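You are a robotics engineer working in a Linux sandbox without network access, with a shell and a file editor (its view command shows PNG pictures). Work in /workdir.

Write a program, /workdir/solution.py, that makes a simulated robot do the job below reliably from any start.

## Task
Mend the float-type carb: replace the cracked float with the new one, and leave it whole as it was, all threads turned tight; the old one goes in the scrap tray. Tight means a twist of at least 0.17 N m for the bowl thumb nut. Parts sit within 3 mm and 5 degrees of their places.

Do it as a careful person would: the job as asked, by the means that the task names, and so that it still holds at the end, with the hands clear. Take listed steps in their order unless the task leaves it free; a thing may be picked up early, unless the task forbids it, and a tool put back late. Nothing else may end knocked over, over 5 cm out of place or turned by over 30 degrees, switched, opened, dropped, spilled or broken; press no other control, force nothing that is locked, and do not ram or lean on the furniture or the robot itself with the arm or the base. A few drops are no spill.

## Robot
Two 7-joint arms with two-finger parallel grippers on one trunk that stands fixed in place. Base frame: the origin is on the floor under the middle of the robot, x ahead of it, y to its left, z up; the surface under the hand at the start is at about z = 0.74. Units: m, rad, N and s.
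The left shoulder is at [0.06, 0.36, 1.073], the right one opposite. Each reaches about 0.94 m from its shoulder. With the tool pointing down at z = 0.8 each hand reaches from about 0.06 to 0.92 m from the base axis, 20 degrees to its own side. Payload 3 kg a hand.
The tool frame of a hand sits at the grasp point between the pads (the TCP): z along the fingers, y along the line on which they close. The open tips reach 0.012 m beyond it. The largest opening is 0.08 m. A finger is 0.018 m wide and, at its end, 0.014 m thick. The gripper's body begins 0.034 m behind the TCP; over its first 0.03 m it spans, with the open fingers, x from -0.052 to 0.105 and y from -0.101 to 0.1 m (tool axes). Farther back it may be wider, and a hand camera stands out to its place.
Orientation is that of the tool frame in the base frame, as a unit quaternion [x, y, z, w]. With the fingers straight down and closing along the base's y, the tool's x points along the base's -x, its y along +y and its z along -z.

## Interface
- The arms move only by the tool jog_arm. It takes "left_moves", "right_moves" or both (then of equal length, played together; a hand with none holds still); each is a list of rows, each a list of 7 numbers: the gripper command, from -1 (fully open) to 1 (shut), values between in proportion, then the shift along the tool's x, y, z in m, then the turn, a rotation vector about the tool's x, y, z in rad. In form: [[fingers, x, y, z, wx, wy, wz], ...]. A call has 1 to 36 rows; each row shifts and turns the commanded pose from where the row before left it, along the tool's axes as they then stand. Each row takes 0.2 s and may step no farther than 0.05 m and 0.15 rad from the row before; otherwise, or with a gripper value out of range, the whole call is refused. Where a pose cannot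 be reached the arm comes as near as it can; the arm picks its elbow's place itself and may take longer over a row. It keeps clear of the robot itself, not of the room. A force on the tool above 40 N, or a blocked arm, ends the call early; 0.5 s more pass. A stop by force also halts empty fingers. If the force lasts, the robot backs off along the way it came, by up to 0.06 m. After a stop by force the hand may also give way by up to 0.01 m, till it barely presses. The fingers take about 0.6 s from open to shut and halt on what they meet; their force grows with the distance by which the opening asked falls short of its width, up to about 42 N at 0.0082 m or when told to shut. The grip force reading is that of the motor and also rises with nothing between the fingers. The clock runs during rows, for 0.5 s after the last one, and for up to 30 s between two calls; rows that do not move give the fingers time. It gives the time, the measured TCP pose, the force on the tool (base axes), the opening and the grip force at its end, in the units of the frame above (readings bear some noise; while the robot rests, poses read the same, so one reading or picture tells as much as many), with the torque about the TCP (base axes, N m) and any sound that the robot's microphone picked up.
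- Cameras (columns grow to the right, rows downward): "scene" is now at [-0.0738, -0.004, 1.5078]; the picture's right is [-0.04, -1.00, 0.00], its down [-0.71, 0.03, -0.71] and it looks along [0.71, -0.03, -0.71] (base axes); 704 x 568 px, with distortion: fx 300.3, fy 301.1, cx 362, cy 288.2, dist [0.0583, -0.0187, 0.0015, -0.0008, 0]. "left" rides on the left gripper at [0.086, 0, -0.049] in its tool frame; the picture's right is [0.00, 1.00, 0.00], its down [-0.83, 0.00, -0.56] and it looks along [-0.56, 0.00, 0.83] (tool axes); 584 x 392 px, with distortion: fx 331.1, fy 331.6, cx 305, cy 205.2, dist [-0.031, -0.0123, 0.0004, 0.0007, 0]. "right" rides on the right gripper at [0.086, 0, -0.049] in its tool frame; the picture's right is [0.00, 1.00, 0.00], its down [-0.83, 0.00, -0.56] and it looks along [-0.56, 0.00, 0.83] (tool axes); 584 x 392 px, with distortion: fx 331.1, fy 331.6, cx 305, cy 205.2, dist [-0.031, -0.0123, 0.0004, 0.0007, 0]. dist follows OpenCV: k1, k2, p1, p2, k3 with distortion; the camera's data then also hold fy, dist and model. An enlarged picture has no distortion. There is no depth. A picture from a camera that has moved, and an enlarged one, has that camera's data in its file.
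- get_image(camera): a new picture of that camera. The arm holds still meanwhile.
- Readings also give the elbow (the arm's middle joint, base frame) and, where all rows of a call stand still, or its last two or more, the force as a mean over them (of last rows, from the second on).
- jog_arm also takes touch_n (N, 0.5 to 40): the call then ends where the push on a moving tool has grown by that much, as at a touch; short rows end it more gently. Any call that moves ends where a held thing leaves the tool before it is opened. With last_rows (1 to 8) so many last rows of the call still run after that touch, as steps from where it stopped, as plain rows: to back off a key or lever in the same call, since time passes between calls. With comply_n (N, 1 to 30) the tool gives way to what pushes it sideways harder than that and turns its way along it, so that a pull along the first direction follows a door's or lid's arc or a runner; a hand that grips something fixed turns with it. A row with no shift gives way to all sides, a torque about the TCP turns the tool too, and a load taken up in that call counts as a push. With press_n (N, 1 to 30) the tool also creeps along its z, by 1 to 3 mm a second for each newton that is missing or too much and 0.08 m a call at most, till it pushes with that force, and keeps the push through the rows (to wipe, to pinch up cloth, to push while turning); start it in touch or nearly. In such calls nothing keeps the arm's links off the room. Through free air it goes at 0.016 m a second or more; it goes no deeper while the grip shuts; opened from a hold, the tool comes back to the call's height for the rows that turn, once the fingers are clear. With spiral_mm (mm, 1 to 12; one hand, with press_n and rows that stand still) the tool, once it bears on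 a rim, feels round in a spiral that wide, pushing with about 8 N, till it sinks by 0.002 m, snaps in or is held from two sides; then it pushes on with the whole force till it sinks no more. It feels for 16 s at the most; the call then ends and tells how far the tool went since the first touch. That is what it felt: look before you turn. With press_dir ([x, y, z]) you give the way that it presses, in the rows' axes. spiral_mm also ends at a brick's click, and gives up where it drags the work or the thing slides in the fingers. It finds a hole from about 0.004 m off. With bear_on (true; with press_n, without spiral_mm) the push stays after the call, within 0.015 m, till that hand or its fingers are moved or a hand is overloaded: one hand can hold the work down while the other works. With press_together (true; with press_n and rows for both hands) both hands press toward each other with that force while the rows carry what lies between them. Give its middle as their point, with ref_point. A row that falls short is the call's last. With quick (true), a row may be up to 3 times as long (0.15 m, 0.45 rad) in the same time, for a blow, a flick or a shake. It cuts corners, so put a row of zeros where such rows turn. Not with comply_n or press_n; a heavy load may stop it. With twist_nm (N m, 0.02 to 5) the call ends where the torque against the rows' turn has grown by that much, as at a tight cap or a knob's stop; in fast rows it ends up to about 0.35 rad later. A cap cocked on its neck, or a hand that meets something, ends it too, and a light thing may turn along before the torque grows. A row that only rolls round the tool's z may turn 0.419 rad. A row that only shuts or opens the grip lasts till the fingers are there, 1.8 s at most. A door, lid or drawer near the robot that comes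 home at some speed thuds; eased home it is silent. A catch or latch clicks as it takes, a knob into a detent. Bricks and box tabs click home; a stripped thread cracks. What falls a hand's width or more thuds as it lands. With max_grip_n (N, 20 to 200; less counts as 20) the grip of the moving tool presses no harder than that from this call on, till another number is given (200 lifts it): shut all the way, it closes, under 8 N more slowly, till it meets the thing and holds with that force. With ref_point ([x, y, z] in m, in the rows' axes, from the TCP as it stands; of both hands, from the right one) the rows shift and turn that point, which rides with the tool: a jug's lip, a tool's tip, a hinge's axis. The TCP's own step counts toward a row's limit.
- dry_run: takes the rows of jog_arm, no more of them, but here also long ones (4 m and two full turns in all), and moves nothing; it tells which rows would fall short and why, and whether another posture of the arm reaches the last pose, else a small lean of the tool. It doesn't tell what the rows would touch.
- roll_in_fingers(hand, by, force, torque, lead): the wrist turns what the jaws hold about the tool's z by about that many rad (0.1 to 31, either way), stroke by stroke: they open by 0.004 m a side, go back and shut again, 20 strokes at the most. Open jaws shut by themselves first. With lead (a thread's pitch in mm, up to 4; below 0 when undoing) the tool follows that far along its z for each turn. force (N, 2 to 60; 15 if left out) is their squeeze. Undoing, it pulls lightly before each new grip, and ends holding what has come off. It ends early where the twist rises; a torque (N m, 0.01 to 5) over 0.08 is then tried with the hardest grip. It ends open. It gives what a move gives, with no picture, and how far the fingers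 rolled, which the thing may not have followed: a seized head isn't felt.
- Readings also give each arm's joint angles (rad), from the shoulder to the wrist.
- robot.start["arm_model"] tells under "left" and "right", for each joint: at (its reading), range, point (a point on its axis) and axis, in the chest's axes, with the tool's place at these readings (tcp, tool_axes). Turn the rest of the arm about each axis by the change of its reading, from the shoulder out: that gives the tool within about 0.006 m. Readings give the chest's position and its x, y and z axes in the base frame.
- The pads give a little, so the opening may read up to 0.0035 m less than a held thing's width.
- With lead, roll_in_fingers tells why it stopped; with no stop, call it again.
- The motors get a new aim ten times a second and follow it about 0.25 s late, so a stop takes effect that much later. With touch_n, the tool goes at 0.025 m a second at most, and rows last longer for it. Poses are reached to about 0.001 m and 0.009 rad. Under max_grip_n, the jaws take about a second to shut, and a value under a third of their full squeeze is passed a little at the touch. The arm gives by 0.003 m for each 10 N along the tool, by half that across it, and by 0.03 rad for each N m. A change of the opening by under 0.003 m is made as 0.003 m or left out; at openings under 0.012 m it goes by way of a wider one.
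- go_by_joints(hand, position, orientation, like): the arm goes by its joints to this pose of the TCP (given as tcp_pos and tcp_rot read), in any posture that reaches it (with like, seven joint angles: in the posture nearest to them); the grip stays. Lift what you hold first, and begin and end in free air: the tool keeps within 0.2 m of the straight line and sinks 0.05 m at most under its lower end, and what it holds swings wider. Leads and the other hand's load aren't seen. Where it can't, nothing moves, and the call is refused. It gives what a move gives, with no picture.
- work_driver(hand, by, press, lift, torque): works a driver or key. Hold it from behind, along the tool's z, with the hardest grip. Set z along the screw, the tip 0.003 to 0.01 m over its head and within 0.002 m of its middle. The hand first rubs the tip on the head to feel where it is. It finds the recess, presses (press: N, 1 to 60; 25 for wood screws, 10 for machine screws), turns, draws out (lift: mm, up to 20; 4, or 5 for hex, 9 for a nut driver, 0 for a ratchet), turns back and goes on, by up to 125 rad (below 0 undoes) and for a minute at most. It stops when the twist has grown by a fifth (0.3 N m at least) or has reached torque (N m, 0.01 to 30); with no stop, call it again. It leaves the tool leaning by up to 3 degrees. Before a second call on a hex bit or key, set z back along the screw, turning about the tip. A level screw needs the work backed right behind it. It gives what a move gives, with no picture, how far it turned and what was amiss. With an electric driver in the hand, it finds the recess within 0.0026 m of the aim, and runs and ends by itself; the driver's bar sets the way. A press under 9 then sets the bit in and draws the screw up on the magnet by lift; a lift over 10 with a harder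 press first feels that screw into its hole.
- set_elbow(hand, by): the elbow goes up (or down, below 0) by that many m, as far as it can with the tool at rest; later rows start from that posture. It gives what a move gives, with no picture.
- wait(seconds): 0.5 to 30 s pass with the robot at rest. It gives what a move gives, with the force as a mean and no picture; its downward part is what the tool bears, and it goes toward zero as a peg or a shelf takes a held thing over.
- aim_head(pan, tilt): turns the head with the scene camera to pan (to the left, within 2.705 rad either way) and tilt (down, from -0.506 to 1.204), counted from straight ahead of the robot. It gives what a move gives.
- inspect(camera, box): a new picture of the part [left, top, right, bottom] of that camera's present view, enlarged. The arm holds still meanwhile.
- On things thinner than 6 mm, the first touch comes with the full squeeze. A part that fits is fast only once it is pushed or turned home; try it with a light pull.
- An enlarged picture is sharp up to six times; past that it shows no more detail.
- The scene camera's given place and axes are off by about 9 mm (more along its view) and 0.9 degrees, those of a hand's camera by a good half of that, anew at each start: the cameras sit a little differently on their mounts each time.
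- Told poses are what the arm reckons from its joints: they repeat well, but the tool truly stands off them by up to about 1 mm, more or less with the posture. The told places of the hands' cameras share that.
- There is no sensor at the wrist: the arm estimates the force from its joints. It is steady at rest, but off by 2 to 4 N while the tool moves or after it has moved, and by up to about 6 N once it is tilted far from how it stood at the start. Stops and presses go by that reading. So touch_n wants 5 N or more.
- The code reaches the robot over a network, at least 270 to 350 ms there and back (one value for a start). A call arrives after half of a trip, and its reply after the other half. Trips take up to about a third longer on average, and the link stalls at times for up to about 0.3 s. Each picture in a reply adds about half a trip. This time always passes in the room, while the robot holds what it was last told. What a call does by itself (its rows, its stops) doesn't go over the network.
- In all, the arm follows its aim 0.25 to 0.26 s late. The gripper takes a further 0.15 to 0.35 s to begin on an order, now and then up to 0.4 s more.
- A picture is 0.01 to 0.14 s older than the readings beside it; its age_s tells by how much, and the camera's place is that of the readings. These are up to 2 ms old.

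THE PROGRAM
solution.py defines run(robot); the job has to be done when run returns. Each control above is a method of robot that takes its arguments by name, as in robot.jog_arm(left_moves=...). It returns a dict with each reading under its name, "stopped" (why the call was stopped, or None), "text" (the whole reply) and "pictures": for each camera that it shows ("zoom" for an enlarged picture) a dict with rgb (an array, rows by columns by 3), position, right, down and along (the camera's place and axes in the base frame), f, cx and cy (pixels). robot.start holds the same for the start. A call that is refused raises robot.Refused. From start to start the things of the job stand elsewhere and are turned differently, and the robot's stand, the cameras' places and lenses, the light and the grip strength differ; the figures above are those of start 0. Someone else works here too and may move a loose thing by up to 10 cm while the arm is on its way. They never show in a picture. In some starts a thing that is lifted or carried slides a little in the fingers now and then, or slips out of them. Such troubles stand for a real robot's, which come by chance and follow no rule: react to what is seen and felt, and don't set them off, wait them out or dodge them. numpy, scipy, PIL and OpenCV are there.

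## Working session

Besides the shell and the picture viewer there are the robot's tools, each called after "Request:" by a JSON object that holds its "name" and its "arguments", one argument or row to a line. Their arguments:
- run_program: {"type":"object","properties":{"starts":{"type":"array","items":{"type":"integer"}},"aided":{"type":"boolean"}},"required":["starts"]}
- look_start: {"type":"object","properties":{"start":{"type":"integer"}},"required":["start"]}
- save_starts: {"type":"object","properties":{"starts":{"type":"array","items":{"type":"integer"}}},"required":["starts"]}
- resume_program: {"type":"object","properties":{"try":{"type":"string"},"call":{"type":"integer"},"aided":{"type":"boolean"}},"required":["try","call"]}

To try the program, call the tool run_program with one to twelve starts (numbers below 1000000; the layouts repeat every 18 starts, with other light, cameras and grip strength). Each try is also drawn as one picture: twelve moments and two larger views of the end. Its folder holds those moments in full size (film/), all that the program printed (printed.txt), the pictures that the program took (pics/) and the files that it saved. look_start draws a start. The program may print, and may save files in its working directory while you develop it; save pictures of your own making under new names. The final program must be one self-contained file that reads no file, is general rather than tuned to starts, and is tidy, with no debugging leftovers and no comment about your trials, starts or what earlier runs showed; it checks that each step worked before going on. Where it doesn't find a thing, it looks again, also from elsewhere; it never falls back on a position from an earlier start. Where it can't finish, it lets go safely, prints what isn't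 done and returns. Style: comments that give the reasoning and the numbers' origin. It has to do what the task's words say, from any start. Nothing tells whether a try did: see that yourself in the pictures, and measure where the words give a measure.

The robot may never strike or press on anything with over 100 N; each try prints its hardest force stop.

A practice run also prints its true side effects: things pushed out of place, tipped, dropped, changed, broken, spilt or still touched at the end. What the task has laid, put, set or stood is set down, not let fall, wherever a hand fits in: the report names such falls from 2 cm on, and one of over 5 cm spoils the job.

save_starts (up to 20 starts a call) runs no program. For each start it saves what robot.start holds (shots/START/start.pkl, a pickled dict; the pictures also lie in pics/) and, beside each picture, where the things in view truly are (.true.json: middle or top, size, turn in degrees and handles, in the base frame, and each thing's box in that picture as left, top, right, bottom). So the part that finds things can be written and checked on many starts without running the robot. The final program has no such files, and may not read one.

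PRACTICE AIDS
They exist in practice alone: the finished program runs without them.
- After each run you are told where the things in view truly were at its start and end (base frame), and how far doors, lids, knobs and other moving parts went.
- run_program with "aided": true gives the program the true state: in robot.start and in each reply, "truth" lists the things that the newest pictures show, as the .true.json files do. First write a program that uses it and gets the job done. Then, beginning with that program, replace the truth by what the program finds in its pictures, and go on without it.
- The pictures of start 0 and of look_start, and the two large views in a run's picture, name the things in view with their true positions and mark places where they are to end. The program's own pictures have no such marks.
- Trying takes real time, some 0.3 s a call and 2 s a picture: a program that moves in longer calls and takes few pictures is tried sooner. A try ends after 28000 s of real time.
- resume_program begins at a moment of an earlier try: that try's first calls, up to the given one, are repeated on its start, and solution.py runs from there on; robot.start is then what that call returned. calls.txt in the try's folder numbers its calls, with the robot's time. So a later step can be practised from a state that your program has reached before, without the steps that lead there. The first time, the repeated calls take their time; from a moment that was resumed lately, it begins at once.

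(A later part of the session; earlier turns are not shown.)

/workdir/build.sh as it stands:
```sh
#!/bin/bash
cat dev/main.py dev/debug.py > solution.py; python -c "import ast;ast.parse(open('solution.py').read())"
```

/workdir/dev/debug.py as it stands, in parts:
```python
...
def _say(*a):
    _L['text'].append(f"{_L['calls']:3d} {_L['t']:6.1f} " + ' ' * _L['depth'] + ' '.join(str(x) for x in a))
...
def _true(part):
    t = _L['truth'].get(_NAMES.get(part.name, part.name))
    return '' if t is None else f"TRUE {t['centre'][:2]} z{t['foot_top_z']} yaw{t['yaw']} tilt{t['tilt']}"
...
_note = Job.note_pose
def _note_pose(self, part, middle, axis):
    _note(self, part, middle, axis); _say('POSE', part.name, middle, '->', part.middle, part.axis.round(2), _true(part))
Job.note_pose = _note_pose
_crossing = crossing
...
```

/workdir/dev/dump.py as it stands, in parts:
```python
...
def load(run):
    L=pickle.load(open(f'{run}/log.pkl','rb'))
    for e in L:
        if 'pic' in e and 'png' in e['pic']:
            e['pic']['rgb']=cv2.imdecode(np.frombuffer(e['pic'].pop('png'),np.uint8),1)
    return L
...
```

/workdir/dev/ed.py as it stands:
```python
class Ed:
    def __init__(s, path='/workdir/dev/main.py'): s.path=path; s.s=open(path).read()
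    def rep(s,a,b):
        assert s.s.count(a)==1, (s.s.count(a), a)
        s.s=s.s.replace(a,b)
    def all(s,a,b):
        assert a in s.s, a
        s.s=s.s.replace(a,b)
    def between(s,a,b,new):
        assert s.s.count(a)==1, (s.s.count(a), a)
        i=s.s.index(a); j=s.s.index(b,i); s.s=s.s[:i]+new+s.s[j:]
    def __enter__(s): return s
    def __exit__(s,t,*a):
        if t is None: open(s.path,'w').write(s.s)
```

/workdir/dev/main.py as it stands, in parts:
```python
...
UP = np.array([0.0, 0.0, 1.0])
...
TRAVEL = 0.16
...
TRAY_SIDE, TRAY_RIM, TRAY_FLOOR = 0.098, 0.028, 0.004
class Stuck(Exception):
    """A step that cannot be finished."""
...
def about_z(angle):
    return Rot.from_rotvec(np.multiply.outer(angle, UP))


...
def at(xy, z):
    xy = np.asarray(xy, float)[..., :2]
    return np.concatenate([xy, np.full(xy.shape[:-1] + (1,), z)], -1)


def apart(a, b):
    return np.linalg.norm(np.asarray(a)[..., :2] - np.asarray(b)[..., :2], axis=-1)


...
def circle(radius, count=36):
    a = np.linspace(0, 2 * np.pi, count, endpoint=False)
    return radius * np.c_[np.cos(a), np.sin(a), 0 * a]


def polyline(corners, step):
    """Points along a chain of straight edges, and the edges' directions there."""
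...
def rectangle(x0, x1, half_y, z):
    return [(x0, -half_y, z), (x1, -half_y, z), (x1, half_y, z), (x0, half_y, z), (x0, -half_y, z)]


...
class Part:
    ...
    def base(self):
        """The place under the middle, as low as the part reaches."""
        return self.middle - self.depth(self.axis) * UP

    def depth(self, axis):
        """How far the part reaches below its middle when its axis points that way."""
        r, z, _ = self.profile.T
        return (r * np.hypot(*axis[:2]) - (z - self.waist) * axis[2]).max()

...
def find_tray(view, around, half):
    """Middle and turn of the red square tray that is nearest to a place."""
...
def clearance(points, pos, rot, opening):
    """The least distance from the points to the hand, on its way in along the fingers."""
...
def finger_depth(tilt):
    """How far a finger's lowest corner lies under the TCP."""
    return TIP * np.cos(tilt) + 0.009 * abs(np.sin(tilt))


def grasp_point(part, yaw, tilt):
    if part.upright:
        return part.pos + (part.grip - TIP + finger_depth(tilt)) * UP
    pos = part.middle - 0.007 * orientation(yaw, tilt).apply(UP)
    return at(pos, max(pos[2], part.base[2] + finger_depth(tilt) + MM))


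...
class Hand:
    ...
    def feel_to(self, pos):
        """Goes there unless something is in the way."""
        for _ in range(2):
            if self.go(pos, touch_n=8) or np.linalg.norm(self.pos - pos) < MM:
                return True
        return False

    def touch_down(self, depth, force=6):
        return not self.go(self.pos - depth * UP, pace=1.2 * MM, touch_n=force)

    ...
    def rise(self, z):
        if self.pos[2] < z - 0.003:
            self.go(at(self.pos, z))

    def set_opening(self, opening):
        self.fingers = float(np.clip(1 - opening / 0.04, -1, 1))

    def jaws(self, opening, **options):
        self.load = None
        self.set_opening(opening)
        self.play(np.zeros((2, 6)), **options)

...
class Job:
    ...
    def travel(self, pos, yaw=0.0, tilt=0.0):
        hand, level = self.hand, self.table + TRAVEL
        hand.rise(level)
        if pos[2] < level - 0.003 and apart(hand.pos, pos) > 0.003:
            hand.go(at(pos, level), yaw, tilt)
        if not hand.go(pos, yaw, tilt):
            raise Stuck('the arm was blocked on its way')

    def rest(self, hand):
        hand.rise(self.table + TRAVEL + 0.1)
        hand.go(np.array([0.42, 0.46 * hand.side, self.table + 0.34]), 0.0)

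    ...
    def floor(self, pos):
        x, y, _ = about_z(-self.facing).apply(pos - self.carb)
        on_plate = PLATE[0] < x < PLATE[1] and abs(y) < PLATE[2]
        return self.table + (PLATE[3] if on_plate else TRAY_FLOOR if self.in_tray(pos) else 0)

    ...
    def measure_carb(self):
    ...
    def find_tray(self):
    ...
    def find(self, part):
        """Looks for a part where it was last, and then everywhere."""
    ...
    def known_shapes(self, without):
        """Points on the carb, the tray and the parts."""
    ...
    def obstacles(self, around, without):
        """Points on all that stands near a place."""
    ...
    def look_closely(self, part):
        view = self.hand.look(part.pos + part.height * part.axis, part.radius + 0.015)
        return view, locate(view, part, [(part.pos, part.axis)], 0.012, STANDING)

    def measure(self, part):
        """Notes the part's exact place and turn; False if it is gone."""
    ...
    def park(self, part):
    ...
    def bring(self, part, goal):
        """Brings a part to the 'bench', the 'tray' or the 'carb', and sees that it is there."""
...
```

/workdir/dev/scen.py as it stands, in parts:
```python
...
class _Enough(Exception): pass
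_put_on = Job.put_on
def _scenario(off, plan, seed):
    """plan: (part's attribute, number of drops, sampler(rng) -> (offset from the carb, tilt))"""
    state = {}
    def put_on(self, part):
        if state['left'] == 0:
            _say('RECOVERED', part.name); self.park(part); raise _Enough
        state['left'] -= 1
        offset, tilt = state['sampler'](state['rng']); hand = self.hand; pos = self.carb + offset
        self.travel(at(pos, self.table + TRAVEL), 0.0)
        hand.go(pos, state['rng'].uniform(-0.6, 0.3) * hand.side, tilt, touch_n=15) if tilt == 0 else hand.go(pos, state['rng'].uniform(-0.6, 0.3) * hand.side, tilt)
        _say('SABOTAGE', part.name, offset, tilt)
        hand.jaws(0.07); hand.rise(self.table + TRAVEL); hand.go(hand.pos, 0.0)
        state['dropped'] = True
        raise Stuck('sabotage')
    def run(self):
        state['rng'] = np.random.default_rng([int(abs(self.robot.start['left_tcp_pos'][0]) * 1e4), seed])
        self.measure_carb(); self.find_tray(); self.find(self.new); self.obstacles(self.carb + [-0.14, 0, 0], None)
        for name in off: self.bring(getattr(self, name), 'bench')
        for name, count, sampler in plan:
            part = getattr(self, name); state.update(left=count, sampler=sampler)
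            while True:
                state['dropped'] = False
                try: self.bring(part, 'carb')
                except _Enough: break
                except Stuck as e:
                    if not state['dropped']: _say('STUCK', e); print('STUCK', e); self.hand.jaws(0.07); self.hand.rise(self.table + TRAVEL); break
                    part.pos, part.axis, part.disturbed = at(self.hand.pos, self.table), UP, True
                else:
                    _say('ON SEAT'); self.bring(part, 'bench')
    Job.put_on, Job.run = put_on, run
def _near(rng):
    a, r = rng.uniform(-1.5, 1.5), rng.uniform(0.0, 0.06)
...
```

View /workdir/pics/s.png

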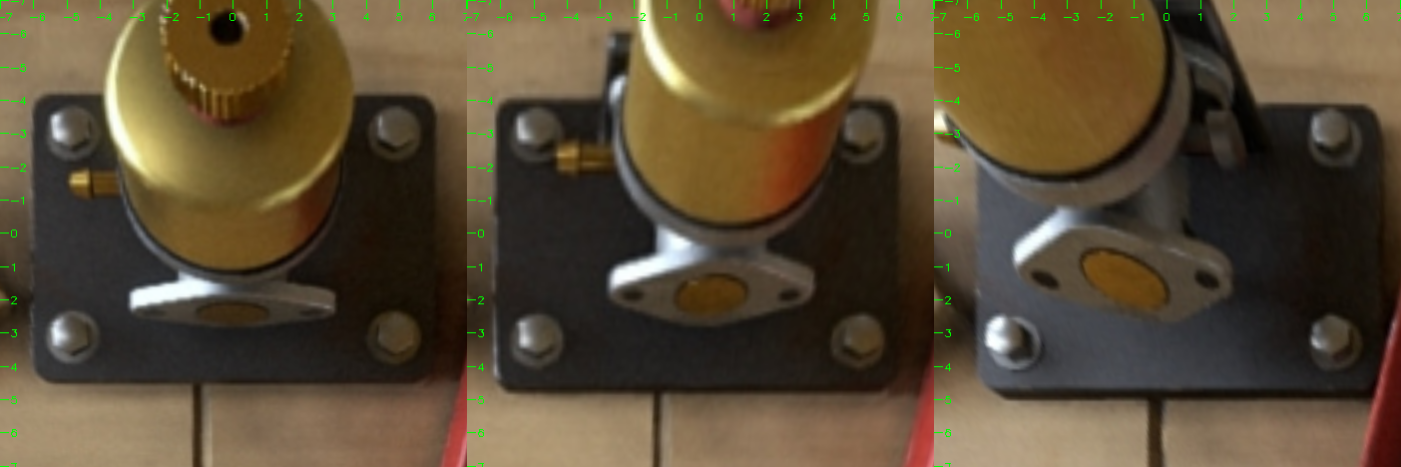

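```bash
cd /workdir && cat > dev/t42.py <<'EOF'
import glob,re,pickle,numpy as np
for r in sorted(glob.glob('/workdir/runs/02[6-8]*/log.txt')):
    d=pickle.load(open(r.replace('log.txt','views.pkl'),'rb')); carb=d['carb']
    seen=set()
    for l in open(r):
        if ' POSE ' not in l: continue
        m=re.search(r'POSE (.*?) \[(.*?)\] -> \[(.*?)\] \[(.*?)\] ?(TRUE \[(.*?)\] z\[(.*?)\].*tilt(.*))?',l)
        mid=np.array(m.group(2).split(),float); ax=np.array(m.group(4).split(),float)
        t=np.array(m.group(6).split(','),float) if m.group(5) else None
        err=np.linalg.norm(t-mid[:2]) if t is not None else 9
        key=(m.group(1),tuple((mid/0.01).round()))
        if err>0.004 and key not in seen:
            print(r.split('/')[-2],l.split()[0],m.group(1),(mid-carb).round(3),ax,'true',None if t is None else (t-carb[:2]).round(3))
        seen.add(key)
EOF
python dev/t42.py
```

```text
027_start3 191 cracked float [ 0.197 -0.491  0.023] [ 0.62 -0.    0.78] true None
027_start5 571 float bowl [-0.17   0.128  0.022] [0. 0. 1.] true None
028_start1 307 fibre washer [-0.064 -0.065  0.029] [-0.88 -0.16  0.44] true [-0.02  -0.012]
028_start1 360 fibre washer [-0.069 -0.069  0.015] [-0.9  -0.16  0.4 ] true [-0.02  -0.012]
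028_start1 417 fibre washer [-0.059 -0.062  0.043] [-0.88 -0.16  0.45] true [-0.02  -0.012]
028_start1 692 fibre washer [-0.071 -0.068  0.012] [-0.9  -0.16  0.4 ] true [-0.02  -0.012]
028_start1 1327 thumb nut [ 0.034  0.194 -0.015] [0.42 0.85 0.33] true [ 0.513 -0.23 ]
028_start10 163 fibre washer [-0.107 -0.089  0.019] [ 0.9  -0.22  0.38] true [-0.011  0.014]
028_start10 337 fibre washer [-0.081 -0.07   0.003] [-0.23 -0.95  0.22] true [-0.011 -0.012]
028_start9 490 thumb nut [-0.018 -0.002  0.001] [-0.88 -0.23 -0.42] true [-0.515 -0.413]
```

```bash
cd /workdir/dev && cp main.py main_028.py && cat > e10.py <<'EOF'
from ed import Ed
with Ed() as e:
    # support check
    e.rep("""                if miss < 0.002 and (abs(agreement) if part.reversible else agreement) > 0.96:
                    self.note_pose(part, middle, first.axis + np.sign(agreement) * second.axis)
                    return True
        return False

    def note_pose(self, part, middle, axis):
        axis = axis / np.copysign(np.linalg.norm(axis), axis[2] if part.reversible else 1)
        part.axis, part.disturbed = UP if axis[2] > np.cos(0.08) else axis, False
        part.pos = middle - part.waist * part.axis
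        gap = part.base[2] - self.floor(middle)
        if gap < 0.004:
            part.pos = part.pos - gap * UP
""", """                if miss < 0.002 and (abs(agreement) if part.reversible else agreement) > 0.96 \\
                        and self.note_pose(part, middle, first.axis + np.sign(agreement) * second.axis):
                    return True
        return False

    def note_pose(self, part, middle, axis):
        \"\"\"Notes a pose if a part can lie so: on the bench or on the carb, and not in the tray's wall.\"\"\"
        axis = axis / np.copysign(np.linalg.norm(axis), axis[2] if part.reversible else 1)
        axis = UP if axis[2] > np.cos(0.08) else axis
        lowest = middle[2] - part.depth(axis)
        gap = lowest - self.floor(middle)
        borne = lowest > self.table - 0.004 and (gap < 0.007 or apart(middle, self.carb) < 0.04)
        if not borne or abs(self.from_tray(middle) - TRAY_SIDE / 2) < 0.007:
            return False
        part.axis, part.disturbed = axis, False
        part.pos = middle - part.waist * axis - (gap if abs(gap) < 0.004 else 0) * UP
        return True
""")
    e.rep("""    def in_tray(self, pos):
        return self.tray is not None and abs(about_z(-self.tray[1]).apply(pos - self.tray[0])[:2]).max() < 0.04
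""", """    def from_tray(self, pos):
        \"\"\"The distance from the tray's middle, measured square to its walls.\"\"\"
        middle, turn = self.tray
        return abs(about_z(-turn).apply(pos - middle)[:2]).max()

    def in_tray(self, pos):
        return self.from_tray(pos) < TRAY_SIDE / 2 - 0.008
""")
    e.rep("""        shapes = [self.carb + about_z(self.facing).apply(np.concatenate(body))]
        if self.tray:
            half = TRAY_SIDE / 2
            shapes += [self.tray[0] + about_z(self.tray[1]).apply(polyline(rectangle(-half, half, half, z), 0.004)[0])
                       for z in (TRAY_RIM / 2, TRAY_RIM)]
""", """        body += [circle(0.005, 8) + [x, y, 0.012] for x, y in product((-0.031, 0.031), (-0.049, 0.049))]
        half = TRAY_SIDE / 2
        walls = [polyline(rectangle(-half, half, half, z), 0.004)[0] for z in (TRAY_RIM / 2, TRAY_RIM)]
        shapes = [self.carb + about_z(self.facing).apply(np.concatenate(body)),
                  self.tray[0] + about_z(self.tray[1]).apply(np.concatenate(walls))]
""")
    e.rep("""            known = [(self.carb, 0.06)] + [(p.pos, p.radius + 0.012) for p in self.parts if p.pos is not None]
            for middle, radius in known + ([(self.tray[0], 0.08)] if self.tray else []):
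""", """            known = [(p.pos, p.radius + 0.012) for p in self.parts if p.pos is not None]
            for middle, radius in known + [(self.carb, 0.06), (self.tray[0], 0.08)]:
""")
    # no grasps through known things
    e.rep("""        points, options = self.obstacles(part.base, part), []
""", """        points, options = self.obstacles(part.base, part), []
        fixed = self.known_shapes(part)
        fixed = fixed[fixed[:, 2] > part.base[2] + 0.02]
""")
    e.rep("""            room = clearance(points, pos, rot, part.width + 0.014)
""", """            room = clearance(points, pos, rot, part.width + 0.014)
            if room < 0 and clearance(fixed, pos, rot, part.width + 0.014) < -0.003:
                continue
""")
    e.between("""        self.tried.append((part.pos, hand, yaw, tilt))
""", """        if part is self.washer:
""", """        hand.set_opening(part.width + 0.014)
        self.travel(at(grasp_point(part, yaw, tilt), self.table + TRAVEL), yaw, tilt)
        # A part that was found again where a close look had missed it is only hidden from here.
        hidden = any(apart(place, part.pos) < 0.003 for place in self.missed)
        if not hidden and not self.measure(part):
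            self.missed.append(part.pos)
            return False
        self.tried.append((part.pos, hand, yaw, tilt))
        pos = grasp_point(part, yaw, tilt)
        if not hand.feel_to(at(pos, part.middle[2] + part.depth(-part.axis) + finger_depth(tilt) + 0.012)):
            return False
        if not hidden:
            _, sighting = self.look_closely(part)
            if sighting is None or apart(sighting.pos, part.pos) > 0.002:
                self.missed.append(self.tried.pop()[0])
                return False
        if not hand.feel_to(pos + 0.003 * UP):
            return False
""")
    e.rep("self.surveys, self.tried, self.tight = [], [], False", "self.surveys, self.tried, self.missed, self.tight = [], [], [], False")
    e.rep("        self.tried = []\n        for attempt", "        self.tried, self.missed = [], []\n        for attempt")
    e.between("""    def run(self):
""", """def run(robot):
""", """    def learn_place(self):
        self.measure_carb()
        self.find_tray()
        self.find(self.new)
        self.obstacles(self.carb + [-0.14, 0, 0], None)

    def withdraw(self):
        \"\"\"Lays down what is still held and takes the hand clear.\"\"\"
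        hand = self.hand
        if hand is None:
            return
        if hand.load:
            with suppress(Stuck, Dropped, self.robot.Refused):
                self.park(hand.load)
        if hand.load:
            hand.load = None
            hand.rise(self.table + TRAVEL)
            hand.feel_to(at(self.carb, hand.pos[2]) + [-0.15, 0, 0])
            hand.touch_down(hand.pos[2] - self.table)
        hand.jaws(max(hand.width + 0.008, 0.03))
        self.rest(hand)


""")
    i=e.s.index("def run(robot):\n")
    e.s=e.s[:i]+'''def run(robot):
    job = Job(robot)
    steps = [(job.nut, 'bench'), (job.washer, 'bench'), (job.bowl, 'bench'), (job.old, 'tray'),
             (job.new, 'carb'), (job.bowl, 'carb'), (job.washer, 'carb'), (job.nut, 'carb')]
    try:
        job.learn_place()
        while steps:
            job.bring(*steps[0])
            del steps[0]
        print('The new float is in, the thumb nut is tight and the cracked float lies in the scrap tray.')
    except (Stuck, robot.Refused) as trouble:
        print(f'Stopped: {trouble}. Not done:', ', '.join(f'{part.name} to the {goal}' for part, goal in steps))
    job.withdraw()
'''
    e.rep("from dataclasses import dataclass\n","from contextlib import suppress\nfrom dataclasses import dataclass\n")
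EOF
python e10.py && python - <<'EOF'
from ed import Ed
with Ed('/workdir/dev/debug.py') as e:
    e.rep("""    _note(self, part, middle, axis); _say('POSE', part.name, middle, '->', part.middle, part.axis.round(2), _true(part))
""","""    ok = _note(self, part, middle, axis)
    if ok: _say('POSE', part.name, middle, '->', part.middle, part.axis.round(2), _true(part))
    else: _say('REJECTED', part.name, middle, axis.round(2), _true(part))
    return ok
""")
with Ed('/workdir/dev/scen.py') as e:
    e.rep("    def run(self):\n","    def learn_place(self):\n")
    e.rep("        self.measure_carb(); self.find_tray(); self.find(self.new); self.obstacles(self.carb + [-0.14, 0, 0], None)\n","        _learn(self)\n")
    e.rep("    Job.put_on, Job.run = put_on, run\n","        raise Stuck('scenario over')\n    Job.put_on, Job.learn_place = put_on, learn_place\n")
    e.rep("_put_on = Job.put_on\n","_put_on, _learn = Job.put_on, Job.learn_place\n")
EOF
cd .. && ./build.sh && python -c "import solution" && awk 'length>120' dev/main.py
```

```text
            errors.append([*(due[:2] - seen[:2] * due[2] / seen[2]) / (0.15 * MM), (due[2] - seen[2]) / (0.03 * due[2])])
                 polyline([(0, 0, 0.06), (0, 0, STUD_TIP)], 0.004)[0], polyline([(-0.02, 0, 0.06), (-0.02, 0, 0.078)], 0.004)[0]]
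```

Request:
{"name": "run_program", "arguments": {
  "starts": [101,102,103,104,105,106,107,108,109,110,111,112],
  "aided": true
}}

```text
start 101: the program ran to its end; ended at 657 s after 334 calls; force stops 0; side effects: none; picture: runs/029_start101/film.png
truly, at the start (base frame, m): new float middle [0.612, 0.065, 0.749], turned -114.0 degrees; float bowl middle [0.72, 0.1, 0.817], turned -90.0 degrees; fiber washer middle [0.72, 0.1, 0.838], turned -90.0 degrees; bowl thumb nut middle [0.72, 0.1, 0.847], turned -90.0 degrees; scrap tray top [0.743, -0.102, 0.744], turned -120.0 degrees; head nut middle [0.64, 0.43, 0.748], turned -90.0 degrees; head nut middle [0.64, 0.48, 0.748], turned -90.0 degrees; push rod middle [0.823, 0.371, 0.801], turned -90.0 degrees; rocker arm middle [0.735, 0.395, 0.746], turned -90.0 degrees; push rod middle [0.824, 0.421, 0.801], turned -90.0 degrees; washer peg middle [0.705, 0.2, 0.754], turned -59.0 degrees; rocker arm middle [0.735, 0.45, 0.746], turned -90.0 degrees; head nut middle [0.64, 0.53, 0.748], turned -90.0 degrees; rocker nut middle [0.7, 0.515, 0.749], turned -90.0 degrees; push rod stand middle [0.825, 0.395, 0.758], turned -90.0 degrees; blue valve spring middle [0.76, 0.515, 0.752], turned -90.0 degrees
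truly, at the end (base frame, m): float bowl middle [0.719, 0.101, 0.817], turned -90.0 degrees; fiber washer middle [0.721, 0.1, 0.838], turned -89.0 degrees; bowl thumb nut middle [0.72, 0.1, 0.847], turned -46.0 degrees; cracked float middle [0.741, -0.099, 0.753], turned -78.0 degrees; scrap tray top [0.743, -0.102, 0.744], turned -120.0 degrees; head nut middle [0.64, 0.48, 0.748], turned -90.0 degrees; head nut middle [0.64, 0.43, 0.748], turned -90.0 degrees; head nut middle [0.64, 0.53, 0.748], turned -90.0 degrees; head nut middle [0.64, 0.58, 0.748], turned -90.0 degrees; rocker nut middle [0.7, 0.515, 0.749], turned -90.0 degrees; rocker nut middle [0.7, 0.57, 0.749], turned -90.0 degrees
The new float is in, the thumb nut is tight and the cracked float lies in the scrap tray.
t 657.1 calls 334

start 102: the program ran to its end; ended at 734 s after 383 calls; force stops 0; side effects: none; picture: runs/029_start102/film.png
truly, at the start (base frame, m): new float middle [0.603, 0.186, 0.749], turned 14.0 degrees; float bowl middle [0.67, 0.0, 0.817], turned -90.0 degrees; fiber washer middle [0.67, 0.0, 0.838], turned -90.0 degrees; bowl thumb nut middle [0.67, 0.0, 0.847], turned -90.0 degrees; scrap tray top [0.664, -0.238, 0.744], turned -76.0 degrees; scrap tray middle [0.664, -0.238, 0.754], turned -76.0 degrees; head nut middle [0.59, 0.33, 0.748], turned -90.0 degrees; washer peg middle [0.611, 0.111, 0.754], turned -102.0 degrees; head nut middle [0.59, 0.38, 0.748], turned -90.0 degrees; rocker arm middle [0.685, 0.295, 0.746], turned -90.0 degrees; head nut middle [0.59, 0.43, 0.748], turned -90.0 degrees; push rod middle [0.773, 0.271, 0.801], turned -90.0 degrees; rocker arm middle [0.685, 0.35, 0.746], turned -90.0 degrees; push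 rod middle [0.774, 0.321, 0.801], turned -90.0 degrees; rocker nut middle [0.65, 0.415, 0.749], turned -90.0 degrees; head nut middle [0.59, 0.48, 0.748], turned -90.0 degrees
truly, at the end (base frame, m): float bowl middle [0.669, -0.001, 0.817], turned -90.0 degrees; fiber washer middle [0.67, -0.001, 0.838], turned -90.0 degrees; bowl thumb nut middle [0.67, 0.0, 0.847], turned -46.0 degrees; cracked float middle [0.663, -0.237, 0.753], turned -117.0 degrees; scrap tray top [0.664, -0.238, 0.744], turned -76.0 degrees; head nut middle [0.59, 0.48, 0.748], turned -90.0 degrees; head nut middle [0.59, 0.43, 0.748], turned -90.0 degrees; head nut middle [0.59, 0.38, 0.748], turned -90.0 degrees; head nut middle [0.59, 0.33, 0.748], turned -90.0 degrees; rocker nut middle [0.65, 0.47, 0.749], turned -90.0 degrees; rocker nut middle [0.65, 0.415, 0.749], turned -90.0 degrees; blue valve spring middle [0.71, 0.47, 0.752], turned -90.0 degrees; blue valve spring middle [0.71, 0.415, 0.752], turned -90.0 degrees; rocker arm middle [0.685, 0.35, 0.746], turned -90.0 degrees
The new float is in, the thumb nut is tight and the cracked float lies in the scrap tray.
t 733.8 calls 383

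start 103: the program ran to its end; ended at 618 s after 311 calls; force stops 0; side effects: none; picture: runs/029_start103/film.png
truly, at the start (base frame, m): new float middle [0.643, 0.101, 0.749], turned 76.0 degrees; float bowl middle [0.72, 0.1, 0.817], turned -90.0 degrees; fiber washer middle [0.72, 0.1, 0.838], turned -90.0 degrees; bowl thumb nut middle [0.72, 0.1, 0.847], turned -90.0 degrees; scrap tray top [0.658, -0.036, 0.744], turned -65.0 degrees; scrap tray middle [0.658, -0.036, 0.754], turned -65.0 degrees; head nut middle [0.64, 0.43, 0.748], turned -90.0 degrees; head nut middle [0.64, 0.48, 0.748], turned -90.0 degrees; washer peg middle [0.673, 0.265, 0.754], turned -54.0 degrees; head nut middle [0.64, 0.53, 0.748], turned -90.0 degrees; push rod middle [0.823, 0.371, 0.801], turned -90.0 degrees; rocker arm middle [0.735, 0.395, 0.746], turned -90.0 degrees; push rod middle [0.824, 0.421, 0.801], turned -90.0 degrees; rocker nut middle [0.7, 0.515, 0.749], turned -90.0 degrees; rocker arm middle [0.735, 0.45, 0.746], turned -90.0 degrees; head nut middle [0.64, 0.58, 0.748], turned -90.0 degrees
truly, at the end (base frame, m): float bowl middle [0.72, 0.1, 0.817], turned -71.0 degrees; fiber washer middle [0.72, 0.099, 0.838], turned -90.0 degrees; bowl thumb nut middle [0.72, 0.1, 0.847], turned -33.0 degrees; cracked float middle [0.655, -0.035, 0.753], turned -104.0 degrees; scrap tray top [0.658, -0.036, 0.744], turned -65.0 degrees; head nut middle [0.64, 0.48, 0.748], turned -90.0 degrees; head nut middle [0.64, 0.43, 0.748], turned -90.0 degrees; head nut middle [0.64, 0.53, 0.748], turned -90.0 degrees; head nut middle [0.64, 0.58, 0.748], turned -90.0 degrees; rocker nut middle [0.7, 0.515, 0.749], turned -90.0 degrees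; rocker nut middle [0.7, 0.57, 0.749], turned -90.0 degrees
The new float is in, the thumb nut is tight and the cracked float lies in the scrap tray.
t 617.6 calls 311

start 104: the program ran to its end; ended at 701 s after 348 calls; force stops 0; side effects: none; picture: runs/029_start104/film.png
truly, at the start (base frame, m): new float middle [0.709, 0.176, 0.749], turned -85.0 degrees; float bowl middle [0.67, -0.05, 0.817], turned -90.0 degrees; fiber washer middle [0.67, -0.05, 0.838], turned -90.0 degrees; bowl thumb nut middle [0.67, -0.05, 0.847], turned -90.0 degrees; scrap tray top [0.619, -0.274, 0.744], turned -89.0 degrees; scrap tray middle [0.619, -0.274, 0.754], turned -89.0 degrees; head nut middle [0.59, 0.28, 0.748], turned -90.0 degrees; push rod middle [0.773, 0.221, 0.801], turned -90.0 degrees; push rod middle [0.774, 0.271, 0.801], turned -90.0 degrees; head nut middle [0.59, 0.33, 0.748], turned -90.0 degrees; rocker arm middle [0.685, 0.245, 0.746], turned -90.0 degrees; rocker arm middle [0.685, 0.3, 0.746], turned -90.0 degrees; head nut middle [0.59, 0.38, 0.748], turned -90.0 degrees; rocker nut middle [0.65, 0.365, 0.749], turned -90.0 degrees; washer peg middle [0.692, 0.044, 0.754], turned -58.0 degrees; push rod stand middle [0.775, 0.245, 0.758], turned -90.0 degrees
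truly, at the end (base frame, m): new float middle [0.669, -0.05, 0.811], turned -91.0 degrees; float bowl middle [0.67, -0.05, 0.817], turned -90.0 degrees; fiber washer middle [0.669, -0.05, 0.838], turned -90.0 degrees; bowl thumb nut middle [0.67, -0.05, 0.847], turned -45.0 degrees; cracked float middle [0.617, -0.273, 0.753], turned -44.0 degrees; scrap tray top [0.619, -0.274, 0.744], turned -89.0 degrees; head nut middle [0.59, 0.43, 0.748], turned -90.0 degrees; head nut middle [0.59, 0.38, 0.748], turned -90.0 degrees; head nut middle [0.59, 0.33, 0.748], turned -90.0 degrees; rocker nut middle [0.65, 0.42, 0.749], turned -90.0 degrees; rocker nut middle [0.65, 0.365, 0.749], turned -90.0 degrees; head nut middle [0.59, 0.28, 0.748], turned -90.0 degrees; scrap tray middle [0.619, -0.274, 0.754], turned -89.0 degrees; blue valve spring middle [0.71, 0.42, 0.752], turned -90.0 degrees; blue valve spring middle [0.71, 0.365, 0.752], turned -90.0 degrees
The new float is in, the thumb nut is tight and the cracked float lies in the scrap tray.
t 700.6 calls 348

start 105: the program ran to its end; ended at 657 s after 320 calls; force stops 0; side effects: none; picture: runs/029_start105/film.png
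truly, at the start (base frame, m): new float middle [0.544, 0.016, 0.749], turned -25.0 degrees; float bowl middle [0.67, 0.0, 0.817], turned -90.0 degrees; fiber washer middle [0.67, 0.0, 0.838], turned -90.0 degrees; bowl thumb nut middle [0.67, 0.0, 0.847], turned -90.0 degrees; scrap tray top [0.705, -0.159, 0.744], turned -76.0 degrees; head nut middle [0.59, 0.33, 0.748], turned -90.0 degrees; head nut middle [0.59, 0.38, 0.748], turned -90.0 degrees; rocker arm middle [0.685, 0.295, 0.746], turned -90.0 degrees; push rod middle [0.773, 0.271, 0.801], turned -90.0 degrees; head nut middle [0.59, 0.43, 0.748], turned -90.0 degrees; push rod middle [0.774, 0.321, 0.801], turned -90.0 degrees; rocker arm middle [0.685, 0.35, 0.746], turned -90.0 degrees; rocker nut middle [0.65, 0.415, 0.749], turned -90.0 degrees; scrap tray middle [0.705, -0.159, 0.754], turned -76.0 degrees; washer peg middle [0.741, 0.076, 0.754], turned -91.0 degrees
truly, at the end (base frame, m): new float middle [0.67, 0.0, 0.811], turned -87.0 degrees; float bowl middle [0.669, 0.0, 0.817], turned -91.0 degrees; fiber washer middle [0.671, 0.0, 0.838], turned -89.0 degrees; bowl thumb nut middle [0.67, 0.0, 0.847], turned -62.0 degrees; cracked float middle [0.682, -0.163, 0.753], turned -84.0 degrees; scrap tray top [0.705, -0.159, 0.744], turned -76.0 degrees; head nut middle [0.59, 0.48, 0.748], turned -90.0 degrees; head nut middle [0.59, 0.43, 0.748], turned -90.0 degrees; head nut middle [0.59, 0.38, 0.748], turned -90.0 degrees; head nut middle [0.59, 0.33, 0.748], turned -90.0 degrees; rocker nut middle [0.65, 0.47, 0.749], turned -90.0 degrees; rocker nut middle [0.65, 0.415, 0.749], turned -90.0 degrees; blue valve spring middle [0.71, 0.47, 0.752], turned -90.0 degrees; blue valve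 spring middle [0.71, 0.415, 0.752], turned -90.0 degrees; rocker arm middle [0.685, 0.35, 0.746], turned -90.0 degrees
DROP 134 cracked float [ 0.67 -0.    0.9 ] [ 0.684 -0.159  0.92 ]
The cracked float slipped out of the fingers.
DROP 199 float bowl [0.54  0.106 0.771] [0.54  0.106 0.9  ]
The float bowl slipped out of the fingers.
The new float is in, the thumb nut is tight and the cracked float lies in the scrap tray.
t 656.9 calls 320

start 106: the program ran to its end; ended at 862 s after 414 calls; force stops 0; side effects: none; picture: runs/029_start106/film.png
truly, at the start (base frame, m): new float middle [0.57, 0.175, 0.749], turned 123.0 degrees; float bowl middle [0.72, 0.05, 0.817], turned -90.0 degrees; fiber washer middle [0.72, 0.05, 0.838], turned -90.0 degrees; bowl thumb nut middle [0.72, 0.05, 0.847], turned -90.0 degrees; scrap tray top [0.746, -0.14, 0.744], turned -102.0 degrees; scrap tray middle [0.746, -0.14, 0.754], turned -102.0 degrees; carburetor leaflet middle [0.941, -0.081, 0.873], turned -90.0 degrees; head nut middle [0.64, 0.38, 0.748], turned -90.0 degrees; push rod middle [0.823, 0.321, 0.801], turned -90.0 degrees; push rod middle [0.824, 0.371, 0.801], turned -90.0 degrees; rocker arm middle [0.735, 0.345, 0.746], turned -90.0 degrees; head nut middle [0.64, 0.43, 0.748], turned -90.0 degrees; washer peg middle [0.781, 0.245, 0.754], turned -78.0 degrees; rocker arm middle [0.735, 0.4, 0.746], turned -90.0 degrees
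truly, at the end (base frame, m): new float middle [0.72, 0.049, 0.811], turned -90.0 degrees; float bowl middle [0.721, 0.05, 0.817], turned 139.0 degrees; fiber washer middle [0.721, 0.05, 0.838], turned -109.0 degrees; bowl thumb nut middle [0.72, 0.05, 0.847], turned -34.0 degrees; cracked float middle [0.742, -0.139, 0.753], turned -144.0 degrees; scrap tray top [0.746, -0.14, 0.744], turned -102.0 degrees; head nut middle [0.64, 0.48, 0.748], turned -90.0 degrees; head nut middle [0.64, 0.43, 0.748], turned -90.0 degrees; head nut middle [0.64, 0.53, 0.748], turned -90.0 degrees; head nut middle [0.64, 0.38, 0.748], turned -90.0 degrees; rocker nut middle [0.7, 0.465, 0.749], turned -90.0 degrees; rocker nut middle [0.7, 0.52, 0.749], turned -90.0 degrees
DROP 219 float bowl [0.607 0.13  0.901] [0.708 0.059 0.901]
The float bowl slipped out of the fingers.
DROP 291 float bowl [0.573 0.123 0.771] [0.574 0.122 0.9  ]
The float bowl slipped out of the fingers.
The new float is in, the thumb nut is tight and the cracked float lies in the scrap tray.
t 861.4 calls 414

start 107: the program ran to its end; ended at 588 s after 286 calls; force stops 0; side effects: none; picture: runs/029_start107/film.png
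truly, at the start (base frame, m): new float middle [0.646, -0.01, 0.749], turned -156.0 degrees; float bowl middle [0.72, -0.05, 0.817], turned -90.0 degrees; fiber washer middle [0.72, -0.05, 0.838], turned -90.0 degrees; bowl thumb nut middle [0.72, -0.05, 0.847], turned -90.0 degrees; scrap tray top [0.762, -0.282, 0.744], turned -102.0 degrees; push rod middle [0.823, 0.221, 0.801], turned -90.0 degrees; push rod middle [0.824, 0.271, 0.801], turned -90.0 degrees; head nut middle [0.64, 0.28, 0.748], turned -90.0 degrees; rocker arm middle [0.735, 0.245, 0.746], turned -90.0 degrees; head nut middle [0.64, 0.33, 0.748], turned -90.0 degrees; rocker arm middle [0.735, 0.3, 0.746], turned -90.0 degrees; push rod stand middle [0.825, 0.245, 0.758], turned -90.0 degrees; rocker nut middle [0.7, 0.365, 0.749], turned -90.0 degrees; head nut middle [0.64, 0.38, 0.748], turned -90.0 degrees; blue valve spring middle [0.76, 0.365, 0.752], turned -90.0 degrees; washer peg middle [0.743, 0.042, 0.754], turned -116.0 degrees
truly, at the end (base frame, m): new float middle [0.719, -0.05, 0.811], turned -90.0 degrees; float bowl middle [0.72, -0.05, 0.817], turned -94.0 degrees; fiber washer middle [0.72, -0.05, 0.838], turned -90.0 degrees; bowl thumb nut middle [0.72, -0.05, 0.847], turned -45.0 degrees; cracked float middle [0.76, -0.28, 0.753], turned -55.0 degrees; scrap tray top [0.762, -0.282, 0.744], turned -102.0 degrees; head nut middle [0.64, 0.43, 0.748], turned -90.0 degrees; head nut middle [0.64, 0.38, 0.748], turned -90.0 degrees; head nut middle [0.64, 0.33, 0.748], turned -90.0 degrees; rocker nut middle [0.7, 0.42, 0.749], turned -90.0 degrees; head nut middle [0.64, 0.28, 0.748], turned -90.0 degrees; rocker nut middle [0.7, 0.365, 0.749], turned -90.0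 degrees
The new float is in, the thumb nut is tight and the cracked float lies in the scrap tray.
t 587.8 calls 286

start 108: the program ran to its end; ended at 701 s after 354 calls; force stops 0; side effects: none; picture: runs/029_start108/film.png
truly, at the start (base frame, m): new float middle [0.747, 0.033, 0.749], turned 102.0 degrees; float bowl middle [0.67, 0.05, 0.817], turned -90.0 degrees; fiber washer middle [0.67, 0.05, 0.838], turned -90.0 degrees; bowl thumb nut middle [0.67, 0.05, 0.847], turned -90.0 degrees; scrap tray top [0.594, -0.153, 0.744], turned -114.0 degrees; push rod middle [0.773, 0.321, 0.801], turned -90.0 degrees; scrap tray middle [0.594, -0.153, 0.754], turned -114.0 degrees; push rod middle [0.774, 0.371, 0.801], turned -90.0 degrees; head nut middle [0.59, 0.38, 0.748], turned -90.0 degrees; washer peg middle [0.756, 0.215, 0.754], turned -69.0 degrees; rocker arm middle [0.685, 0.345, 0.746], turned -90.0 degrees; push rod stand middle [0.775, 0.345, 0.758], turned -90.0 degrees; rocker arm middle [0.685, 0.4, 0.746], turned -90.0 degrees; head nut middle [0.59, 0.43, 0.748], turned -90.0 degrees; rocker nut middle [0.65, 0.465, 0.749], turned -90.0 degrees; head nut middle [0.59, 0.48, 0.748], turned -90.0 degrees
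truly, at the end (base frame, m): new float middle [0.67, 0.049, 0.811], turned -90.0 degrees; float bowl middle [0.67, 0.05, 0.817], turned -89.0 degrees; fiber washer middle [0.67, 0.05, 0.838], turned -123.0 degrees; bowl thumb nut middle [0.67, 0.05, 0.847], turned -31.0 degrees; cracked float middle [0.591, -0.15, 0.753], turned -67.0 degrees; scrap tray top [0.594, -0.153, 0.744], turned -114.0 degrees; head nut middle [0.59, 0.48, 0.748], turned -90.0 degrees; head nut middle [0.59, 0.43, 0.748], turned -90.0 degrees; head nut middle [0.59, 0.53, 0.748], turned -90.0 degrees; head nut middle [0.59, 0.38, 0.748], turned -90.0 degrees; rocker nut middle [0.65, 0.465, 0.749], turned -90.0 degrees; rocker nut middle [0.65, 0.52, 0.749], turned -90.0 degrees; rocker arm middle [0.685, 0.4, 0.746], turned -90.0 degrees; blue valve spring middle [0.71, 0.465, 0.752], turned -90.0 degrees; blue valve spring middle [0.71, 0.52, 0.752], turned -90.0 degrees; rocker arm middle [0.685, 0.345, 0.746], turned -90.0 degrees
DROP 167 new float [0.748 0.033 0.9  ] [0.728 0.037 0.901]
The new float slipped out of the fingers.
The new float is in, the thumb nut is tight and the cracked float lies in the scrap tray.
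t 700.6 calls 354

start 109: the program ran to its end; ended at 613 s after 320 calls; force stops 0; side effects: none; picture: runs/029_start109/film.png
truly, at the start (base frame, m): new float middle [0.672, -0.096, 0.749], turned 111.0 degrees; float bowl middle [0.67, 0.0, 0.817], turned -90.0 degrees; fiber washer middle [0.67, 0.0, 0.838], turned -90.0 degrees; bowl thumb nut middle [0.67, 0.0, 0.847], turned -90.0 degrees; scrap tray top [0.564, -0.109, 0.744], turned -80.0 degrees; head nut middle [0.59, 0.33, 0.748], turned -90.0 degrees; push rod middle [0.773, 0.271, 0.801], turned -90.0 degrees; washer peg middle [0.681, 0.177, 0.754], turned -116.0 degrees; rocker arm middle [0.685, 0.295, 0.746], turned -90.0 degrees; push rod middle [0.774, 0.321, 0.801], turned -90.0 degrees; head nut middle [0.59, 0.38, 0.748], turned -90.0 degrees; rocker arm middle [0.685, 0.35, 0.746], turned -90.0 degrees; rocker nut middle [0.65, 0.415, 0.749], turned -90.0 degrees; push rod stand middle [0.775, 0.295, 0.758], turned -90.0 degrees; scrap tray middle [0.564, -0.109, 0.754], turned -80.0 degrees; head nut middle [0.59, 0.43, 0.748], turned -90.0 degrees
truly, at the end (base frame, m): new float middle [0.67, -0.001, 0.811], turned -90.0 degrees; float bowl middle [0.67, 0.0, 0.817], turned -40.0 degrees; fiber washer middle [0.671, 0.0, 0.838], turned -90.0 degrees; bowl thumb nut middle [0.67, 0.0, 0.847], turned -47.0 degrees; cracked float middle [0.563, -0.107, 0.753], turned -124.0 degrees; scrap tray top [0.564, -0.109, 0.744], turned -80.0 degrees; head nut middle [0.59, 0.48, 0.748], turned -90.0 degrees; head nut middle [0.59, 0.43, 0.748], turned -90.0 degrees; head nut middle [0.59, 0.38, 0.748], turned -90.0 degrees; head nut middle [0.59,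 0.33, 0.748], turned -90.0 degrees; rocker nut middle [0.65, 0.47, 0.749], turned -90.0 degrees; rocker nut middle [0.65, 0.415, 0.749], turned -90.0 degrees; blue valve spring middle [0.71, 0.47, 0.752], turned -90.0 degrees; blue valve spring middle [0.71, 0.415, 0.752], turned -90.0 degrees; rocker arm middle [0.685, 0.35, 0.746], turned -90.0 degrees
The new float is in, the thumb nut is tight and the cracked float lies in the scrap tray.
t 612.7 calls 320

start 110: the program ran to its end; ended at 623 s after 308 calls; force stops 0; side effects: none; picture: runs/029_start110/film.png
truly, at the start (base frame, m): new float middle [0.626, -0.032, 0.749], turned 176.0 degrees; float bowl middle [0.72, 0.0, 0.817], turned -90.0 degrees; fiber washer middle [0.72, 0.0, 0.838], turned -90.0 degrees; bowl thumb nut middle [0.72, 0.0, 0.847], turned -90.0 degrees; scrap tray top [0.718, -0.182, 0.744], turned -84.0 degrees; head nut middle [0.64, 0.33, 0.748], turned -90.0 degrees; head nut middle [0.64, 0.38, 0.748], turned -90.0 degrees; rocker arm middle [0.735, 0.295, 0.746], turned -90.0 degrees; push rod middle [0.823, 0.271, 0.801], turned -90.0 degrees; scrap tray middle [0.718, -0.182, 0.754], turned -84.0 degrees; push rod middle [0.824, 0.321, 0.801], turned -90.0 degrees; head nut middle [0.64, 0.43, 0.748], turned -90.0 degrees; rocker arm middle [0.735, 0.35, 0.746], turned -90.0 degrees; rocker nut middle [0.7, 0.415, 0.749], turned -90.0 degrees; push rod stand middle [0.825, 0.295, 0.758], turned -90.0 degrees; head nut middle [0.64, 0.48, 0.748], turned -90.0 degrees
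truly, at the end (base frame, m): new float middle [0.72, 0.0, 0.811], turned -89.0 degrees; float bowl middle [0.721, 0.0, 0.817], turned -90.0 degrees; fiber washer middle [0.72, 0.0, 0.838], turned -90.0 degrees; bowl thumb nut middle [0.72, 0.0, 0.847], turned -51.0 degrees; cracked float middle [0.715, -0.179, 0.753], turned -130.0 degrees; scrap tray top [0.718, -0.182, 0.744], turned -84.0 degrees; head nut middle [0.64, 0.48, 0.748], turned -90.0 degrees; head nut middle [0.64, 0.43, 0.748], turned -90.0 degrees; head nut middle [0.64, 0.38, 0.748], turned -90.0 degrees; head nut middle [0.64, 0.33, 0.748], turned -90.0 degrees; rocker nut middle [0.7, 0.47, 0.749], turned -90.0 degrees; rocker nut middle [0.7, 0.415, 0.749], turned -90.0 degrees
The new float is in, the thumb nut is tight and the cracked float lies in the scrap tray.
t 623.0 calls 308

start 111: the program ran to its end; ended at 1113 s after 599 calls; force stops 0; side effects: none; picture: runs/029_start111/film.png
truly, at the start (base frame, m): new float middle [0.676, -0.009, 0.749], turned -5.0 degrees; float bowl middle [0.77, 0.0, 0.817], turned -90.0 degrees; fiber washer middle [0.77, 0.0, 0.838], turned -90.0 degrees; bowl thumb nut middle [0.77, 0.0, 0.847], turned -90.0 degrees; scrap tray top [0.778, -0.173, 0.744], turned -74.0 degrees; head nut middle [0.69, 0.33, 0.748], turned -90.0 degrees; washer peg middle [0.823, 0.176, 0.754], turned -58.0 degrees; push rod middle [0.873, 0.271, 0.801], turned -90.0 degrees; rocker arm middle [0.785, 0.295, 0.746], turned -90.0 degrees; head nut middle [0.69, 0.38, 0.748], turned -90.0 degrees; push rod middle [0.874, 0.32, 0.801], turned -90.0 degrees; rocker arm middle [0.785, 0.35, 0.746], turned -90.0 degrees; head nut middle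 [0.69, 0.43, 0.748], turned -90.0 degrees; scrap tray middle [0.778, -0.173, 0.754], turned -74.0 degrees; rocker nut middle [0.75, 0.415, 0.749], turned -90.0 degrees; push rod stand middle [0.875, 0.295, 0.758], turned -90.0 degrees
truly, at the end (base frame, m): new float middle [0.676, -0.009, 0.749], turned -5.0 degrees; float bowl middle [0.656, -0.096, 0.759], turned -90.0 degrees; fiber washer middle [0.633, 0.049, 0.742], turned -90.0 degrees; bowl thumb nut middle [0.606, -0.032, 0.747], turned -130.0 degrees; cracked float middle [0.68, 0.088, 0.749], turned -90.0 degrees; scrap tray top [0.778, -0.173, 0.744], turned -74.0 degrees; head nut middle [0.69, 0.48, 0.748], turned -90.0 degrees; head nut middle [0.69, 0.43, 0.748], turned -90.0 degrees; head nut middle [0.69, 0.38, 0.748], turned -90.0 degrees; head nut middle [0.69, 0.33, 0.748], turned -90.0 degrees
Stopped: the cracked float could not be brought to the tray. Not done: cracked float to the tray, new float to the carb, float bowl to the carb, fibre washer to the carb, thumb nut to the carb
t 1113.0 calls 599

start 112: the program ran to its end; ended at 689 s after 354 calls; force stops 0; side effects: none; picture: runs/029_start112/film.png
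truly, at the start (base frame, m): new float middle [0.748, 0.096, 0.749], turned -28.0 degrees; float bowl middle [0.67, 0.0, 0.817], turned -90.0 degrees; fiber washer middle [0.67, 0.0, 0.838], turned -90.0 degrees; bowl thumb nut middle [0.67, 0.0, 0.847], turned -90.0 degrees; scrap tray top [0.658, -0.136, 0.744], turned -124.0 degrees; washer peg middle [0.671, 0.202, 0.754], turned -106.0 degrees; push rod middle [0.773, 0.271, 0.801], turned -90.0 degrees; head nut middle [0.59, 0.33, 0.748], turned -90.0 degrees; rocker arm middle [0.685, 0.295, 0.746], turned -90.0 degrees; push rod middle [0.774, 0.321, 0.801], turned -90.0 degrees; head nut middle [0.59, 0.38, 0.748], turned -90.0 degrees; rocker arm middle [0.685, 0.35, 0.746], turned -90.0 degrees; push rod stand middle [0.775, 0.295, 0.758], turned -90.0 degrees; scrap tray middle [0.658, -0.136, 0.754], turned -124.0 degrees; rocker nut middle [0.65, 0.415, 0.749], turned -90.0 degrees; head nut middle [0.59, 0.43, 0.748], turned -90.0 degrees
truly, at the end (base frame, m): new float middle [0.67, 0.0, 0.811], turned -91.0 degrees; float bowl middle [0.67, 0.001, 0.817], turned -40.0 degrees; fiber washer middle [0.671, 0.0, 0.838], turned -90.0 degrees; bowl thumb nut middle [0.67, 0.0, 0.847], turned -55.0 degrees; cracked float middle [0.656, -0.134, 0.753], turned 14.0 degrees; scrap tray top [0.658, -0.136, 0.744], turned -124.0 degrees; head nut middle [0.59, 0.48, 0.748], turned -90.0 degrees; head nut middle [0.59, 0.43, 0.748], turned -90.0 degrees; head nut middle [0.59, 0.38, 0.748], turned -90.0 degrees; head nut middle [0.59, 0.33, 0.748], turned -90.0 degrees; rocker nut middle [0.65, 0.47, 0.749], turned -90.0 degrees; rocker nut middle [0.65, 0.415, 0.749], turned -90.0 degrees; blue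 valve spring middle [0.71, 0.47, 0.752], turned -90.0 degrees; blue valve spring middle [0.71, 0.415, 0.752], turned -90.0 degrees; rocker arm middle [0.685, 0.35, 0.746], turned -90.0 degrees
The new float is in, the thumb nut is tight and the cracked float lies in the scrap tray.
t 689.0 calls 354
```

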